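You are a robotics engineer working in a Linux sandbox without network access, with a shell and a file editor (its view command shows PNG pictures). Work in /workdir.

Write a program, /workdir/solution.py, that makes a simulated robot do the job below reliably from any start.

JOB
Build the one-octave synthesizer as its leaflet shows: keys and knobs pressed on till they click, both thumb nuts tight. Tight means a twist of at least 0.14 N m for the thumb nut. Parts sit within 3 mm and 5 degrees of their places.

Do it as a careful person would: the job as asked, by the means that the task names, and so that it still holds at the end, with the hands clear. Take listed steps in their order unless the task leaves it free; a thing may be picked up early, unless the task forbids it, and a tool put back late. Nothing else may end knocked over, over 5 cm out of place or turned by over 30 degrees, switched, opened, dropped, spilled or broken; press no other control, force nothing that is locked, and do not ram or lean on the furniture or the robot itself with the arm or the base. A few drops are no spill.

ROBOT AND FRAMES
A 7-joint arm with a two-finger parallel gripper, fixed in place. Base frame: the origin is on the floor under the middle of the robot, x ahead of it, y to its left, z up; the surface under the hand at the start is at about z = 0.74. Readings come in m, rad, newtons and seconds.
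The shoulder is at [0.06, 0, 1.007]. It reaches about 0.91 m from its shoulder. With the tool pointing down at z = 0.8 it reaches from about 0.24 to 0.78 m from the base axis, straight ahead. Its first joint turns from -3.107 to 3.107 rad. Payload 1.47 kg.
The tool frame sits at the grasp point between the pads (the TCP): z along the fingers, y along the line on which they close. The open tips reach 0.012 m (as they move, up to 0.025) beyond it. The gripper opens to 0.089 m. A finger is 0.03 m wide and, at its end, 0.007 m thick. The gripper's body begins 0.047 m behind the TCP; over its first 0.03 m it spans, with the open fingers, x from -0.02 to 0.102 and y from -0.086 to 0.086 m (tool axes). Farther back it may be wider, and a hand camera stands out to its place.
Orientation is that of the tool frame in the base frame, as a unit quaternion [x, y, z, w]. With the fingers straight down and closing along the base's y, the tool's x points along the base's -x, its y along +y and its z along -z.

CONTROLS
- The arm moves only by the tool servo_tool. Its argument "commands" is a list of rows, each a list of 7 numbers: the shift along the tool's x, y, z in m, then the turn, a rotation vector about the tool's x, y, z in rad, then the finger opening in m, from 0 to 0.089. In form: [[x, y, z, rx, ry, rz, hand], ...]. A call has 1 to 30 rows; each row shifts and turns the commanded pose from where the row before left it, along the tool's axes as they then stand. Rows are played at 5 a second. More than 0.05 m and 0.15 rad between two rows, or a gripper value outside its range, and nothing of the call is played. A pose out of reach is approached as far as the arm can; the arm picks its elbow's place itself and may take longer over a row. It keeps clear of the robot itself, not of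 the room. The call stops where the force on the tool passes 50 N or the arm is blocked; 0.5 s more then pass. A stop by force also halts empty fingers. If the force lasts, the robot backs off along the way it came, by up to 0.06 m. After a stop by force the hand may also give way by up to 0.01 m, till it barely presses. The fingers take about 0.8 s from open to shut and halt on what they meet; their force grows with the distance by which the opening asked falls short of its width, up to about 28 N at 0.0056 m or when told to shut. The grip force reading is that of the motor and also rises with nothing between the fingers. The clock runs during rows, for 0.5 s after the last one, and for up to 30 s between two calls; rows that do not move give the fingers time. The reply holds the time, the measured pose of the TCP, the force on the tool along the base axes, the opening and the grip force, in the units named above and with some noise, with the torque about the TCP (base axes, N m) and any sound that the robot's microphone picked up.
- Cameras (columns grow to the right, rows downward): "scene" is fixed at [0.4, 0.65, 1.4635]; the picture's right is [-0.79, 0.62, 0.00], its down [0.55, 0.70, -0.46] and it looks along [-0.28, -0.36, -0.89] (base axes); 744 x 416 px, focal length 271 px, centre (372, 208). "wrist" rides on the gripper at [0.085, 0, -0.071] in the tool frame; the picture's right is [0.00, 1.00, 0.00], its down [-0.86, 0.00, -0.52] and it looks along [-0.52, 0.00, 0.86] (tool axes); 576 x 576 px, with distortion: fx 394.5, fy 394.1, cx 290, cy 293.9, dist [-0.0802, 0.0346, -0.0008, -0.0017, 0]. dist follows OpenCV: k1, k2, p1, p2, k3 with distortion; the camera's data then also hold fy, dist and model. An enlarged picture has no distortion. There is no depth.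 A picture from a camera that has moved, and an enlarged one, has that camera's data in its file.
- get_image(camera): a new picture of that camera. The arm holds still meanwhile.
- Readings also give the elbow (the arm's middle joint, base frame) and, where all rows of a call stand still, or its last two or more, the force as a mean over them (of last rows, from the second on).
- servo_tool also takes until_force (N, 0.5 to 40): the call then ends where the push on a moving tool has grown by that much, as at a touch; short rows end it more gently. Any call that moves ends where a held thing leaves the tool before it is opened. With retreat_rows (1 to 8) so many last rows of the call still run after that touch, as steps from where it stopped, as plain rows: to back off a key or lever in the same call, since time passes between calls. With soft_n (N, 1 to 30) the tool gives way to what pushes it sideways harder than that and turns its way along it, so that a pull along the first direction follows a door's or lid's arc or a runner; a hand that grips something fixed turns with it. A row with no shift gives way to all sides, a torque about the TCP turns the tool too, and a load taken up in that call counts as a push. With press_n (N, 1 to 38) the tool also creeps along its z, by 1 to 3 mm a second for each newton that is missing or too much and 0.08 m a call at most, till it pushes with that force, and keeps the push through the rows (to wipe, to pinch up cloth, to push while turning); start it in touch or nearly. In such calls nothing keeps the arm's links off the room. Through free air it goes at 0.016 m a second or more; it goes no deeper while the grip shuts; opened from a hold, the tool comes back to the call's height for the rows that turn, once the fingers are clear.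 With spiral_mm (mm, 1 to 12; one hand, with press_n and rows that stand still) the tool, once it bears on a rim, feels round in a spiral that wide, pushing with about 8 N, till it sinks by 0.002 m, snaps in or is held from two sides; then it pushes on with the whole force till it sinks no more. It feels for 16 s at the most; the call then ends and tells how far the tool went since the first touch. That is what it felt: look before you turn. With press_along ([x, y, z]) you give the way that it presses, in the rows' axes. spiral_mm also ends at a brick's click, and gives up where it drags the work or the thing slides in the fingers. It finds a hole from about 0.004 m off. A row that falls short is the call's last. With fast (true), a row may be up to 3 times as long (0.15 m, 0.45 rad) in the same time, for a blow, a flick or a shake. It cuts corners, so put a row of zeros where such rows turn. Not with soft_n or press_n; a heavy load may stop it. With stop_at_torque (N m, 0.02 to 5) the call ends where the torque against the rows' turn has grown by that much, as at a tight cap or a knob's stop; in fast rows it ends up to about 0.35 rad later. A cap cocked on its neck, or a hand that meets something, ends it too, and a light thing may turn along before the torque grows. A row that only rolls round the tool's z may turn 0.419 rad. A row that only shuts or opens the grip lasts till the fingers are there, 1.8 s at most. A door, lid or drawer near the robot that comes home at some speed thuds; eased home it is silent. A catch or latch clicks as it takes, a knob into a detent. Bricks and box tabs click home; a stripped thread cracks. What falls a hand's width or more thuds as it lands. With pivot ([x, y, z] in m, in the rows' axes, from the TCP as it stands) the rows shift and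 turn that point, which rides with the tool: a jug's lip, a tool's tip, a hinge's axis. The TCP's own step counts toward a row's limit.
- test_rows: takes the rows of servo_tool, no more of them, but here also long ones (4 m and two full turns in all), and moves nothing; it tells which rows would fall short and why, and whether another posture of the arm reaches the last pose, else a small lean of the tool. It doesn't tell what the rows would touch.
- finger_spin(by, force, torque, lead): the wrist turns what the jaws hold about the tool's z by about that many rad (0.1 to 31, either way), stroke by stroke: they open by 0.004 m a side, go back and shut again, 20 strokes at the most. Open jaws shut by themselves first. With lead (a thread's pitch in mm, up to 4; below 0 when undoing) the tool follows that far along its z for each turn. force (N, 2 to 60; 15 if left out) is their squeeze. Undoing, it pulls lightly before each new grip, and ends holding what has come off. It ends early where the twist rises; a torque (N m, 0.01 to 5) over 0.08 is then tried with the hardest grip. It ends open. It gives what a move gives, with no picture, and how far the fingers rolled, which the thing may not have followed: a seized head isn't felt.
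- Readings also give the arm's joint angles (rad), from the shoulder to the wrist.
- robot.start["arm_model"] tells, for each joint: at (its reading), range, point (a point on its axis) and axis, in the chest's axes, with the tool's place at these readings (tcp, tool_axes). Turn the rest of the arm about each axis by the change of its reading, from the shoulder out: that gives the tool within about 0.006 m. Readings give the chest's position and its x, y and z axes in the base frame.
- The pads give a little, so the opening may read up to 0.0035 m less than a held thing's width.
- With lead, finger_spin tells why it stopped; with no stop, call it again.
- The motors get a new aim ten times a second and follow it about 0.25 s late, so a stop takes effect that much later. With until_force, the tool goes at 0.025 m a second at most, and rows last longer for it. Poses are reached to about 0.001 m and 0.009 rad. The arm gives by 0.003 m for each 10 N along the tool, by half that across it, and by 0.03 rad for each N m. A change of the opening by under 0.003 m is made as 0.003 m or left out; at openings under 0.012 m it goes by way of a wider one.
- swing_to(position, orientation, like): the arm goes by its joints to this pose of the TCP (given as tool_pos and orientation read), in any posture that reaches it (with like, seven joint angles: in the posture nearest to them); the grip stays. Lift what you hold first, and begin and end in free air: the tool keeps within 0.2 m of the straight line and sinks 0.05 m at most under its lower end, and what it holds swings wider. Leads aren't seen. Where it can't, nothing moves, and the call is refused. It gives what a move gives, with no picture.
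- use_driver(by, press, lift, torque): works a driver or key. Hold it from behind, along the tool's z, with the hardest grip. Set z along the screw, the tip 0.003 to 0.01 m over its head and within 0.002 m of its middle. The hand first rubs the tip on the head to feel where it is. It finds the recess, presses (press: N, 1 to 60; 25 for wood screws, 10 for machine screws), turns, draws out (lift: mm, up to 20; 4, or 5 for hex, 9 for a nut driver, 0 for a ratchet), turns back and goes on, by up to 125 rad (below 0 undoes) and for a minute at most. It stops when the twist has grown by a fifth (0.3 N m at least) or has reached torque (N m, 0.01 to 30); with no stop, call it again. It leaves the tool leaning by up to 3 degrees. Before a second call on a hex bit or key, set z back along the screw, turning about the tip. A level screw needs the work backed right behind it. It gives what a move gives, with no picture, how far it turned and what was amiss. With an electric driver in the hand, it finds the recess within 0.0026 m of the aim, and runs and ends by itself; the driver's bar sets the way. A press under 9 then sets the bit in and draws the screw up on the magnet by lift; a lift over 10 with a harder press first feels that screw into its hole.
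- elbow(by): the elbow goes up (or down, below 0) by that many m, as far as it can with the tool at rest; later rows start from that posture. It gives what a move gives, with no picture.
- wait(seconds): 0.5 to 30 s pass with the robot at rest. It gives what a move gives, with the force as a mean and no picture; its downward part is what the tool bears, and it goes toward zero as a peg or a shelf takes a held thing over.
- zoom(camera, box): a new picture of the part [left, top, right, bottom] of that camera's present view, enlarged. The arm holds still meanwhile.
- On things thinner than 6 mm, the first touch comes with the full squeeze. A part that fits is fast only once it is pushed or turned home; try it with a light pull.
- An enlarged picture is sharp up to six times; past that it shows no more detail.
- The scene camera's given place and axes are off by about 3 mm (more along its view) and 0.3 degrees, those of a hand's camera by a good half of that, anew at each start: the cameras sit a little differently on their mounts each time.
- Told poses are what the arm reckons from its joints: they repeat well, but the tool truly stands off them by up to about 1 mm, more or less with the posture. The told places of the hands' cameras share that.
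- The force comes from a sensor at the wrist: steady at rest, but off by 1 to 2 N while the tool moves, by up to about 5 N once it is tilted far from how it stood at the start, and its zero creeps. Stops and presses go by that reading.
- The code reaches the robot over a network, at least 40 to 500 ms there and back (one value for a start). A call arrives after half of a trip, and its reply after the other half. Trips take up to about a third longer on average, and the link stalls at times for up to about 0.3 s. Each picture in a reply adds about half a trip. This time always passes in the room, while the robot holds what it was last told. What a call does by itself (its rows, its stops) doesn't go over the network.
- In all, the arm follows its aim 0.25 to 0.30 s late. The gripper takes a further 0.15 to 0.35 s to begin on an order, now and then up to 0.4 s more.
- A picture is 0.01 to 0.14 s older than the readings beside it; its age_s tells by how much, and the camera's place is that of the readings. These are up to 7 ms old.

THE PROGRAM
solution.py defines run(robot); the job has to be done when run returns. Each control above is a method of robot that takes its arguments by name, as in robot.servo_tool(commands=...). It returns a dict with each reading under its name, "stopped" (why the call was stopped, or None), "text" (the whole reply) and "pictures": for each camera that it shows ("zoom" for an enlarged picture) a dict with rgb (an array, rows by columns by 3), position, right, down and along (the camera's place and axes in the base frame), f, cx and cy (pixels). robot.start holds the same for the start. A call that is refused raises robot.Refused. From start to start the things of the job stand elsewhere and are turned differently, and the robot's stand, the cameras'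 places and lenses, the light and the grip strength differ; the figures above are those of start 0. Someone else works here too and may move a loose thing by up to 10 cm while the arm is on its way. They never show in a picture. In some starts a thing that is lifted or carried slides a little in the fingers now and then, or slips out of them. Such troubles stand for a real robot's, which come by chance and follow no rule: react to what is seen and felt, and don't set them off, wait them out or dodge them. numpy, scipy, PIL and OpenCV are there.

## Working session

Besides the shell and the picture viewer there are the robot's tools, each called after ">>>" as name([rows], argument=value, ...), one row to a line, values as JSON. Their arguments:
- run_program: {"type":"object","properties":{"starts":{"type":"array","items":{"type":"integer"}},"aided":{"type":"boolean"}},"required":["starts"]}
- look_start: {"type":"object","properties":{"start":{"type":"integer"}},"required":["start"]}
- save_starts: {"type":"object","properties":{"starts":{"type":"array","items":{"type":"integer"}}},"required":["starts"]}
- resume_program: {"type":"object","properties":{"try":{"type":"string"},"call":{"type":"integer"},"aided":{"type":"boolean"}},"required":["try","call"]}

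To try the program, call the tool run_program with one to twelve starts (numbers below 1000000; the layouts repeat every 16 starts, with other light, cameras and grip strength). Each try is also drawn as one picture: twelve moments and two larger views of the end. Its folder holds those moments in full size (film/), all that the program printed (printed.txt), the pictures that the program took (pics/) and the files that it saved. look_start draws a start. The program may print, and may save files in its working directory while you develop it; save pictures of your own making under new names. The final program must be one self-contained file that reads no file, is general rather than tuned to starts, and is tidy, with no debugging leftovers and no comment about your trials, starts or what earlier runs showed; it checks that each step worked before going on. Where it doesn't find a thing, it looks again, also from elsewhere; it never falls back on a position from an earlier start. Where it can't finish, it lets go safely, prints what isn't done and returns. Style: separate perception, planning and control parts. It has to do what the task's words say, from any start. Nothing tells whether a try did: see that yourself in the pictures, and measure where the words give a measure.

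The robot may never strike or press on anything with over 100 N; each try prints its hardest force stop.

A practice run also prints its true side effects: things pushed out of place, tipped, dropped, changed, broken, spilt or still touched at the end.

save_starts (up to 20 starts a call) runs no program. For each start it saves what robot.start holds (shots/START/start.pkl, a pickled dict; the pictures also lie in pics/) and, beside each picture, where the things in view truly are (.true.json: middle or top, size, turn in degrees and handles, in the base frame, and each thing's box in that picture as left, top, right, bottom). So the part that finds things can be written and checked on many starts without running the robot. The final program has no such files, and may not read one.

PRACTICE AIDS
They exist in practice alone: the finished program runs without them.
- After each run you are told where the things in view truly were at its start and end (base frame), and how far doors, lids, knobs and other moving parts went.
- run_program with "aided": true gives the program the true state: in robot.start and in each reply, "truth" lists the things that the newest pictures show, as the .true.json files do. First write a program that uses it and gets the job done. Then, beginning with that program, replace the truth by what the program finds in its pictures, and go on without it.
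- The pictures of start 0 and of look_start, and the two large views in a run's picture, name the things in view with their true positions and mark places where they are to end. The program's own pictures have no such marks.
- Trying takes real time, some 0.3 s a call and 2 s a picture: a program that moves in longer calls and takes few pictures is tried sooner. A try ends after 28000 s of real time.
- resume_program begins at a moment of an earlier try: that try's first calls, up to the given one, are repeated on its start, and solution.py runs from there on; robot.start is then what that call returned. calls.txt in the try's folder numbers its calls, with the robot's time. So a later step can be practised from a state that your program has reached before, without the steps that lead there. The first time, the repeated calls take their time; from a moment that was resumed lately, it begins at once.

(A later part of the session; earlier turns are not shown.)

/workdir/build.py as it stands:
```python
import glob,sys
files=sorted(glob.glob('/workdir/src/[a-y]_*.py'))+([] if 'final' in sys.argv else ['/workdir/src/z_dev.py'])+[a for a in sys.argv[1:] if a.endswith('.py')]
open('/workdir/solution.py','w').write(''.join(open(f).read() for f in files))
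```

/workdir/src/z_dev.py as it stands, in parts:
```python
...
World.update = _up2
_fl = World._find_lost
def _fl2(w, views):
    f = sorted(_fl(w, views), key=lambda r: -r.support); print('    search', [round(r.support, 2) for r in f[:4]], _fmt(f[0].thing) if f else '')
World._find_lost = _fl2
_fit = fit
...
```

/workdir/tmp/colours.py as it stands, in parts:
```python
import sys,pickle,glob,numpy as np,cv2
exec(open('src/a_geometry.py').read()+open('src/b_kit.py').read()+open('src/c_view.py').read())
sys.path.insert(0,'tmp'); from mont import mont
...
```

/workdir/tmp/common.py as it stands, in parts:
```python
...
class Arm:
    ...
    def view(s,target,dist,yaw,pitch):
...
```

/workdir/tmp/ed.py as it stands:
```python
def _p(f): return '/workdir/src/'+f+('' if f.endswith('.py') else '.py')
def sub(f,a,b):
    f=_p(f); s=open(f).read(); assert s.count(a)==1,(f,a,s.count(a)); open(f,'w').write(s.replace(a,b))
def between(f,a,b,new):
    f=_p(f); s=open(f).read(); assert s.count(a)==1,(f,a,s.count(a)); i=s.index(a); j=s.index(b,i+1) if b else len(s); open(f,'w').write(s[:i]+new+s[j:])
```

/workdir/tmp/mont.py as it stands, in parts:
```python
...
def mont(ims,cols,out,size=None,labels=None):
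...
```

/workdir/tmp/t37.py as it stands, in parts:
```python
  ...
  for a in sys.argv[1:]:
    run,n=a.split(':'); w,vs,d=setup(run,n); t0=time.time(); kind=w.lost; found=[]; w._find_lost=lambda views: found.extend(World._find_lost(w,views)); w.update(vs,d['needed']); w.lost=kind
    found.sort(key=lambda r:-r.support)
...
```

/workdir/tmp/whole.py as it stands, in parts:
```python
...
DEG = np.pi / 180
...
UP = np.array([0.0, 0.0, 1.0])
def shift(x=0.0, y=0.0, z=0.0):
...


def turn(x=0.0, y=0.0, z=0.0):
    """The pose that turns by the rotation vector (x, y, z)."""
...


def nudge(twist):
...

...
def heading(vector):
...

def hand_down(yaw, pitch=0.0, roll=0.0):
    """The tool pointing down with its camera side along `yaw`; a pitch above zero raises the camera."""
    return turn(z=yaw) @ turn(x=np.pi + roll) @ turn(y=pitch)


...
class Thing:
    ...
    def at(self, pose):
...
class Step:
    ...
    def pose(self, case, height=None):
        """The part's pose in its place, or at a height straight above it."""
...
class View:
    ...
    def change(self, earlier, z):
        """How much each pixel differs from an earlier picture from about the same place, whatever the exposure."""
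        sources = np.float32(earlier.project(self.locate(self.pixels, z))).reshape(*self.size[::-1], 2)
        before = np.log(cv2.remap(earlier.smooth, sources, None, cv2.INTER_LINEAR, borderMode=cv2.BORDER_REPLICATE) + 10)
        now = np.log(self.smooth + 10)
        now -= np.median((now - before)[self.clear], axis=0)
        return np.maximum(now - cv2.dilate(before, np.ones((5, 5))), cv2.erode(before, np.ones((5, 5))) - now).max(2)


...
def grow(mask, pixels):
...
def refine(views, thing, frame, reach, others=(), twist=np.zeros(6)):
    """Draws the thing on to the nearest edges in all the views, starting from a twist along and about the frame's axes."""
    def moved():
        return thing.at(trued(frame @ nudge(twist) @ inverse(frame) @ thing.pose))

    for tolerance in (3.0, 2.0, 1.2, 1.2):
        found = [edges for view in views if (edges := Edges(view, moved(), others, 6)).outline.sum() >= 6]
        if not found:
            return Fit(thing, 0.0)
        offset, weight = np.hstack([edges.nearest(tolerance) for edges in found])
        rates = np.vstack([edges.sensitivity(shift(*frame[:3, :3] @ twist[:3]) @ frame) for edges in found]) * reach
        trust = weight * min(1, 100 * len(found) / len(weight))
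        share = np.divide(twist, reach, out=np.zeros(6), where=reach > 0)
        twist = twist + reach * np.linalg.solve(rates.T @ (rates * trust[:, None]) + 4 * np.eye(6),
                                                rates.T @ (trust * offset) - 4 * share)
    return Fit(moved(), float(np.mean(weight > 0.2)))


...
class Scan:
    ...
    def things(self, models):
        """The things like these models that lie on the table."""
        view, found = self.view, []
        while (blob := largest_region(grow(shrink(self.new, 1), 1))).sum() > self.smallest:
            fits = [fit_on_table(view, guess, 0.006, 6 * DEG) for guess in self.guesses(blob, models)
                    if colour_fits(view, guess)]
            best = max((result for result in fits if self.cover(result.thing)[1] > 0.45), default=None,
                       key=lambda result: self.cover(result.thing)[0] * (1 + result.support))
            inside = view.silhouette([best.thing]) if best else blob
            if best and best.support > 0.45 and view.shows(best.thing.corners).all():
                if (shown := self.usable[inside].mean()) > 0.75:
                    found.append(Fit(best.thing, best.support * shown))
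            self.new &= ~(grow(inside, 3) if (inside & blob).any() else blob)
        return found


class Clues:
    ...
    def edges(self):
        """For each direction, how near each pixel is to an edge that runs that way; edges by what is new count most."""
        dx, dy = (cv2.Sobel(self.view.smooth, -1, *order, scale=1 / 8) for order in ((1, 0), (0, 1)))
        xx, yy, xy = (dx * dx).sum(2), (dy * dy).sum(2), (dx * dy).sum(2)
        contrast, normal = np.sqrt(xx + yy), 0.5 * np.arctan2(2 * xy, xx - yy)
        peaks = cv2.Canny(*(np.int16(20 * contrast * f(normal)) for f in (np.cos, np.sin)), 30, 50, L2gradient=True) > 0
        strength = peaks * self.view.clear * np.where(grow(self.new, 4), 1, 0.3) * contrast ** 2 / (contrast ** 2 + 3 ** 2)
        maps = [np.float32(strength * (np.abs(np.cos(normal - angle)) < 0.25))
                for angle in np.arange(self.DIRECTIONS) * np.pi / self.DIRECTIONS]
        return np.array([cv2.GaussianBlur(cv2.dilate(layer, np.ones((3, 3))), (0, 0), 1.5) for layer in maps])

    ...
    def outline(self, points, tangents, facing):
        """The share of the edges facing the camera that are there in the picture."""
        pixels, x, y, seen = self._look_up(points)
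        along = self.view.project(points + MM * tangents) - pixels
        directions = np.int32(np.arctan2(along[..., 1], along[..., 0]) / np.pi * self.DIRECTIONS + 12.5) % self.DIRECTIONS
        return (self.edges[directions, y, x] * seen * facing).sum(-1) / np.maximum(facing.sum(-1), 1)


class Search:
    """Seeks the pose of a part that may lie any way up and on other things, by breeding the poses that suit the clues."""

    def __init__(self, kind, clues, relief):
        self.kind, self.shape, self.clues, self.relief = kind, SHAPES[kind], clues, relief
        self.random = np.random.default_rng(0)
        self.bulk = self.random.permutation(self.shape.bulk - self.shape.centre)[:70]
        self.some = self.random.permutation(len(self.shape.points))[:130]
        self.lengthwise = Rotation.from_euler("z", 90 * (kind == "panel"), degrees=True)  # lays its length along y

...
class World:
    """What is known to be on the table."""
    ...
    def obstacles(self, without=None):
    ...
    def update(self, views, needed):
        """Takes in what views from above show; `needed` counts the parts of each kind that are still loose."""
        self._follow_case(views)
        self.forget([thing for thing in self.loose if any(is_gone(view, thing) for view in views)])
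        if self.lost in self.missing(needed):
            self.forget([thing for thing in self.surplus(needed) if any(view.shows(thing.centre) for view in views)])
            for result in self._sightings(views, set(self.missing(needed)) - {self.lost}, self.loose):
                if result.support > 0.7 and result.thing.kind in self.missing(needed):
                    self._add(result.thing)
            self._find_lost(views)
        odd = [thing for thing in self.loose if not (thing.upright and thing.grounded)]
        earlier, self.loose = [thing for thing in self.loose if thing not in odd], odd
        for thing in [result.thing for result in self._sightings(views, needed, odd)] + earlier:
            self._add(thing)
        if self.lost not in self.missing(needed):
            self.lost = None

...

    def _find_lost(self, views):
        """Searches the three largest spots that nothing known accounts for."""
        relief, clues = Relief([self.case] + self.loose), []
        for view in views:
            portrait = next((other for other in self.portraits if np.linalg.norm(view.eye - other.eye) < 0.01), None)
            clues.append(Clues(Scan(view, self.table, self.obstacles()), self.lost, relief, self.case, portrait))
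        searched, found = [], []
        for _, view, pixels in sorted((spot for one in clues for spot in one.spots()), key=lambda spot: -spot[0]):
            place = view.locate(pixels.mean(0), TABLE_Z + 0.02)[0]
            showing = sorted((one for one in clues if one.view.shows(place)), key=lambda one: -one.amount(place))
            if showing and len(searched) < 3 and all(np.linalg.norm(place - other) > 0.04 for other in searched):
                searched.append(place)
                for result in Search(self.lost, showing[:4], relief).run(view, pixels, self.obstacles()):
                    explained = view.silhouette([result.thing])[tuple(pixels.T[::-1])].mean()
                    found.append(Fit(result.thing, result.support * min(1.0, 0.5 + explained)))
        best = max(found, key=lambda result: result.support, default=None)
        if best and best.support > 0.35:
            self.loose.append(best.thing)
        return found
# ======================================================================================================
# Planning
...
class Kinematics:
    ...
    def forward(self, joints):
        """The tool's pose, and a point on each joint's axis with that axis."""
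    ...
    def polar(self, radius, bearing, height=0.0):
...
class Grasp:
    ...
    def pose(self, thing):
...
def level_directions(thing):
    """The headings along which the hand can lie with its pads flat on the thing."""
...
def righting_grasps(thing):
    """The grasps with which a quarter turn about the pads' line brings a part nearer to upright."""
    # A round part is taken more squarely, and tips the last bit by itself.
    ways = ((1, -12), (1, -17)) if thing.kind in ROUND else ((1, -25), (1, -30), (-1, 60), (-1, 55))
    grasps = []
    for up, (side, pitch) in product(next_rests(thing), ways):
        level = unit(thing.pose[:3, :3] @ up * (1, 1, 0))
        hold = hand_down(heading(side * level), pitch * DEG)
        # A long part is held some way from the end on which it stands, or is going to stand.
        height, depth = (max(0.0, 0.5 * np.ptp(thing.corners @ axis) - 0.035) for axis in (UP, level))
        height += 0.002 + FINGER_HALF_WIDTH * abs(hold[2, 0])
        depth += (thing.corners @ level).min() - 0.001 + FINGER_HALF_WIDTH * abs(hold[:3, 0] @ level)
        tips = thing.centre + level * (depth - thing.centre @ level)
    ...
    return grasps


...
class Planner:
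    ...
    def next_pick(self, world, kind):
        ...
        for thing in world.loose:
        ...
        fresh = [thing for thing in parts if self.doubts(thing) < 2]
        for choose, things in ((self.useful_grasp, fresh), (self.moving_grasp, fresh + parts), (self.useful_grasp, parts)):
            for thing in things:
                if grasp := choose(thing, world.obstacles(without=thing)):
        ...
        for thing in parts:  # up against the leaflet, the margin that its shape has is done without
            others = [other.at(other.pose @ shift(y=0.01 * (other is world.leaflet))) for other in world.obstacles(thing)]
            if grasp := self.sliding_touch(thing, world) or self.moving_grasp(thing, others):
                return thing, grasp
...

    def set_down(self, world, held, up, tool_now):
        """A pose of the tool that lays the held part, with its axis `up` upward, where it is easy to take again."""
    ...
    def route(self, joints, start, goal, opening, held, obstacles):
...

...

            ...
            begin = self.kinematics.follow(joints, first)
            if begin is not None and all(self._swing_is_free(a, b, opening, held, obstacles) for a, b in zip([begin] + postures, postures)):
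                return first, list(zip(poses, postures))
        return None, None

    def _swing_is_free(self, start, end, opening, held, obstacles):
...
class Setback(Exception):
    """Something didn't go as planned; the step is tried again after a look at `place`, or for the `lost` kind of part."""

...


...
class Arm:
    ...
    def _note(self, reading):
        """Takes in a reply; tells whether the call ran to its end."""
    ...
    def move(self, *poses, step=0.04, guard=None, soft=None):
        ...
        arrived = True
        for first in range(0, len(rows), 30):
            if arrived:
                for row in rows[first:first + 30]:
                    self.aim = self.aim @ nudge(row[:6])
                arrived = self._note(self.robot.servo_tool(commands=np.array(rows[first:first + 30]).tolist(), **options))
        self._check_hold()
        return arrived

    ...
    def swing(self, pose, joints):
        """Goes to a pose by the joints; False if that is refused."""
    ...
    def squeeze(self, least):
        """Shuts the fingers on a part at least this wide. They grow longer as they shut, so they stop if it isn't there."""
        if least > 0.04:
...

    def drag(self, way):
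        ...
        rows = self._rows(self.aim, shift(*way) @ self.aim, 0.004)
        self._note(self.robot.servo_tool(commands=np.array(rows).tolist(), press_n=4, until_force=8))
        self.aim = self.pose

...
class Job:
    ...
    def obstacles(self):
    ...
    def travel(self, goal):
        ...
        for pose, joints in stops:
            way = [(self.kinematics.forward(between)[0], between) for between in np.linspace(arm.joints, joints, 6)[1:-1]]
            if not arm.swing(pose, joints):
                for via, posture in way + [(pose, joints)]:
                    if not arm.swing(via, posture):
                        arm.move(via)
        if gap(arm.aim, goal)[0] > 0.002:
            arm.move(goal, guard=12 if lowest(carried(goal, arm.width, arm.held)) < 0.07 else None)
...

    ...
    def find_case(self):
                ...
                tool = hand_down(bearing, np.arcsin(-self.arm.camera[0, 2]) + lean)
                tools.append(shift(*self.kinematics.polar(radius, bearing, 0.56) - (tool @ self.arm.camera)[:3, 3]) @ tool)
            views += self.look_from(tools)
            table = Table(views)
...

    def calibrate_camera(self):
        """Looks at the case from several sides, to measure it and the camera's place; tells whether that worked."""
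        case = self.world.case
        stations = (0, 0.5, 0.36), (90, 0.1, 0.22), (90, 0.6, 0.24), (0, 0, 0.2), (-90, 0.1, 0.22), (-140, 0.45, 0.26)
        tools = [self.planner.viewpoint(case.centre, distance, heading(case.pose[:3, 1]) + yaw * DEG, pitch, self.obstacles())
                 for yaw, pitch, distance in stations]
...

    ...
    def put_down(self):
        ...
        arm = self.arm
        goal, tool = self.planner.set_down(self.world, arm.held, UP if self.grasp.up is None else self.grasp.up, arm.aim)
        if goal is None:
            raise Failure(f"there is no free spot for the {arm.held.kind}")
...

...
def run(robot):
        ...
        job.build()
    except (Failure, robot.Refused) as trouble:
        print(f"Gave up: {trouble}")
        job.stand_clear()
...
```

```bash
cd /workdir && grep -n "hand_down(.*,.*,.*)" src/*.py | grep -v "^src/a_" | cut -c1-160; cat > tmp/e1.py <<'E'
from ed import *
sub('a_geometry', '''def hand_down(yaw, pitch=0.0, roll=0.0):''', '''def hand_down(yaw, pitch=0.0):''')
sub('a_geometry', '''turn(x=np.pi + roll)''', '''turn(x=np.pi)''')
sub('c_view', '''        before = np.log(cv2.remap(earlier.smooth, sources, None, cv2.INTER_LINEAR, borderMode=cv2.BORDER_REPLICATE) + 10)
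        now = np.log(self.smooth + 10)
''', '''        before = cv2.remap(earlier.smooth, sources, None, cv2.INTER_LINEAR, borderMode=cv2.BORDER_REPLICATE)
        before, now = np.log(before + 10), np.log(self.smooth + 10)
''')
sub('c_view', '''"""Draws the thing on to the nearest edges in all the views, starting from a twist along and about the frame's axes."""''',
 '''"""Draws the thing on to the nearest edges in all the views, starting from a twist in the frame's axes."""''')
sub('d_find', '''        strength = peaks * self.view.clear * np.where(grow(self.new, 4), 1, 0.3) * contrast ** 2 / (contrast ** 2 + 3 ** 2)
''', '''        weight = self.view.clear * np.where(grow(self.new, 4), 1, 0.3)
        strength = peaks * weight * contrast ** 2 / (contrast ** 2 + 3 ** 2)
''')
sub('d_find', '''        directions = np.int32(np.arctan2(along[..., 1], along[..., 0]) / np.pi * self.DIRECTIONS + 12.5) % self.DIRECTIONS
''', '''        directions = np.int32(np.round(heading(along.T).T / np.pi * self.DIRECTIONS)) % self.DIRECTIONS
''')
sub('d_find', '''"""Seeks the pose of a part that may lie any way up and on other things, by breeding the poses that suit the clues."""''',
 '''"""Seeks a part that may lie any way up and on other things, by breeding the poses that suit the clues."""''')
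sub('d_find', '''            self._find_lost(views)
''', '''            best = max(self._search(views), key=lambda result: result.support, default=None)
            if best and best.support > 0.35:
                self.loose.append(best.thing)
''')
sub('d_find', '''    def _find_lost(self, views):
        """Searches the three largest spots that nothing known accounts for."""''', '''    def _search(self, views):
        """The poses that the lost part could have, at the three largest spots that nothing known accounts for."""''')
sub('d_find', '''        best = max(found, key=lambda result: result.support, default=None)
        if best and best.support > 0.35:
            self.loose.append(best.thing)
        return found
''', '''        return found
''')
sub('z_dev', '''_fl = World._find_lost''', '''_fl = World._search''')
sub('z_dev', '''if f else '')
World._find_lost = _fl2''', '''if f else ''); return f
World._search = _fl2''')
sub('e_plan', '''    grasps = []
    for yaw, along, across, lean in product(level_directions(thing), (0, 0.01, -0.01), (0, 0.005, -0.005), (0, 15, -15)):
''', '''    grasps = []
    ways = product(level_directions(thing), (0, 0.01, -0.01), (0, 0.005, -0.005), (0, 15, -15))
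    for yaw, along, across, lean in ways:
''')
sub('e_plan', '''        for choose, things in ((self.useful_grasp, fresh), (self.moving_grasp, fresh + parts), (self.useful_grasp, parts)):
''', '''        choices = (self.useful_grasp, fresh), (self.moving_grasp, fresh + parts), (self.useful_grasp, parts)
        for choose, things in choices:
''')
sub('e_plan', '''            others = [other.at(other.pose @ shift(y=0.01 * (other is world.leaflet))) for other in world.obstacles(thing)]
''', '''            others = [other.at(other.pose @ shift(y=0.01)) if other is world.leaflet else other
                      for other in world.obstacles(without=thing)]
''')
sub('e_plan', '''            if begin is not None and all(self._swing_is_free(a, b, opening, held, obstacles) for a, b in zip([begin] + postures, postures)):
''', '''            swings = zip([begin] + postures, postures)
            if begin is not None and all(self._swing_is_free(*swing, opening, held, obstacles) for swing in swings):
''')
sub('f_control', '''"""Something didn't go as planned; the step is tried again after a look at `place`, or for the `lost` kind of part."""''',
 '''"""Something didn't go as planned; the step is tried again after a look at `place`, or for the `lost` kind."""''')
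sub('f_control', '''        for first in range(0, len(rows), 30):
            if arrived:
                for row in rows[first:first + 30]:
                    self.aim = self.aim @ nudge(row[:6])
                arrived = self._note(self.robot.servo_tool(commands=np.array(rows[first:first + 30]).tolist(), **options))
''', '''        while rows and arrived:
            batch, rows = np.array(rows[:30]), rows[30:]
            for row in batch:
                self.aim = self.aim @ nudge(row[:6])
            arrived = self._note(self.robot.servo_tool(commands=batch.tolist(), **options))
''')
sub('f_control', '''"""Shuts the fingers on a part at least this wide. They grow longer as they shut, so they stop if it isn't there."""''',
 '''"""Shuts the fingers on a part at least this wide. They grow longer as they shut, so they stop if it's gone."""''')
sub('f_control', 'press_n=4, until_force=8', 'press_n=4, until_force=11')
sub('g_job', '''            way = [(self.kinematics.forward(between)[0], between) for between in np.linspace(arm.joints, joints, 6)[1:-1]]
            if not arm.swing(pose, joints):
                for via, posture in way + [(pose, joints)]:
''', '''            if not arm.swing(pose, joints):
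                postures = np.linspace(arm.joints, joints, 6)[1:-1]
                way = [(self.kinematics.forward(posture)[0], posture) for posture in postures]
                for via, posture in way + [(pose, joints)]:
''')
sub('g_job', '''                tools.append(shift(*self.kinematics.polar(radius, bearing, 0.56) - (tool @ self.arm.camera)[:3, 3]) @ tool)
''', '''                eye = self.kinematics.polar(radius, bearing, 0.56)
                tools.append(shift(*eye - (tool @ self.arm.camera)[:3, 3]) @ tool)
''')
sub('g_job', '''        case = self.world.case
        stations = (0, 0.5, 0.36)''', '''        case, back = self.world.case, heading(self.world.case.pose[:3, 1])
        stations = (0, 0.5, 0.36)''')
sub('g_job', '''distance, heading(case.pose[:3, 1]) + yaw * DEG, pitch''', '''distance, back + yaw * DEG, pitch''')
sub('g_job', '''        goal, tool = self.planner.set_down(self.world, arm.held, UP if self.grasp.up is None else self.grasp.up, arm.aim)
''', '''        up = UP if self.grasp.up is None else self.grasp.up
        goal, tool = self.planner.set_down(self.world, arm.held, up, arm.aim)
''')
sub('g_job', '''    except (Failure, robot.Refused) as trouble:
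''', '''    except Exception as trouble:  # whatever it was, the hand has to end empty and clear
''')
E
cd tmp && python3 e1.py && sed -i 's/w._find_lost=lambda views: found.extend(World._find_lost(w,views))/w._search=lambda views: found.extend(World._search(w,views)) or found/' t37.py && cd .. && awk 'length>120{print FILENAME":"FNR": "length}' src/[a-y]_*.py
cat > tmp/end.py <<'E'
"""end.py RUNNO : last wrist picture of each start"""
import sys,glob,os,cv2; sys.path.insert(0,'/workdir/tmp')
from mont import mont
ims=[];labs=[]
for no in sys.argv[1:]:
  for r in sorted(glob.glob(f'/workdir/runs/{no}_*')):
    fs=sorted(glob.glob(r+'/pics/*_wrist.png'),key=lambda f:int(os.path.basename(f).split('_')[0]))
    ims.append(cv2.imread(fs[-2])[50:380,0:370,::-1].copy()); labs.append(r.split('start')[-1])
mont(ims,4,'/workdir/tmp/m.png',None,labs)
E
python3 tmp/t37.py 025_start55:885 027_start58:1400; python3 tmp/end.py 027
```

```text
src/g_job.py:81:                tool = hand_down(bearing, np.arcsin(-self.arm.camera[0, 2]) + lean)
025_start55:885 thumb nut 6s [0.61, 0.6, 0.6, 0.6] up [-0.2  -0.98  0.07] tilt86 err[-1.  0.  0.] tilt86
027_start58:1400 green knob 5s [0.67, 0.65, 0.65, 0.65] up [0.57 0.82 0.04] tilt88 
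```

View /workdir/tmp/m.png

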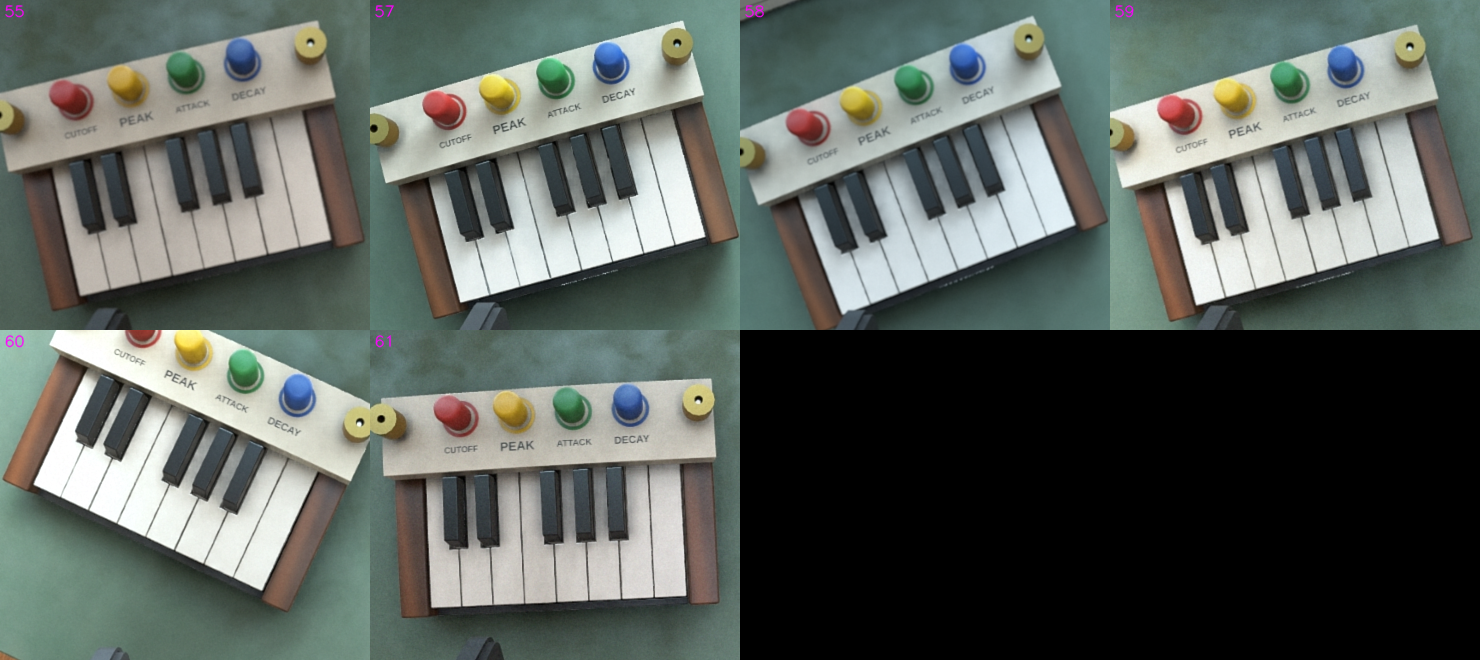

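```bash
cd /workdir && python3 build.py && python3 -c "import solution"
```

```text
(no output)
```

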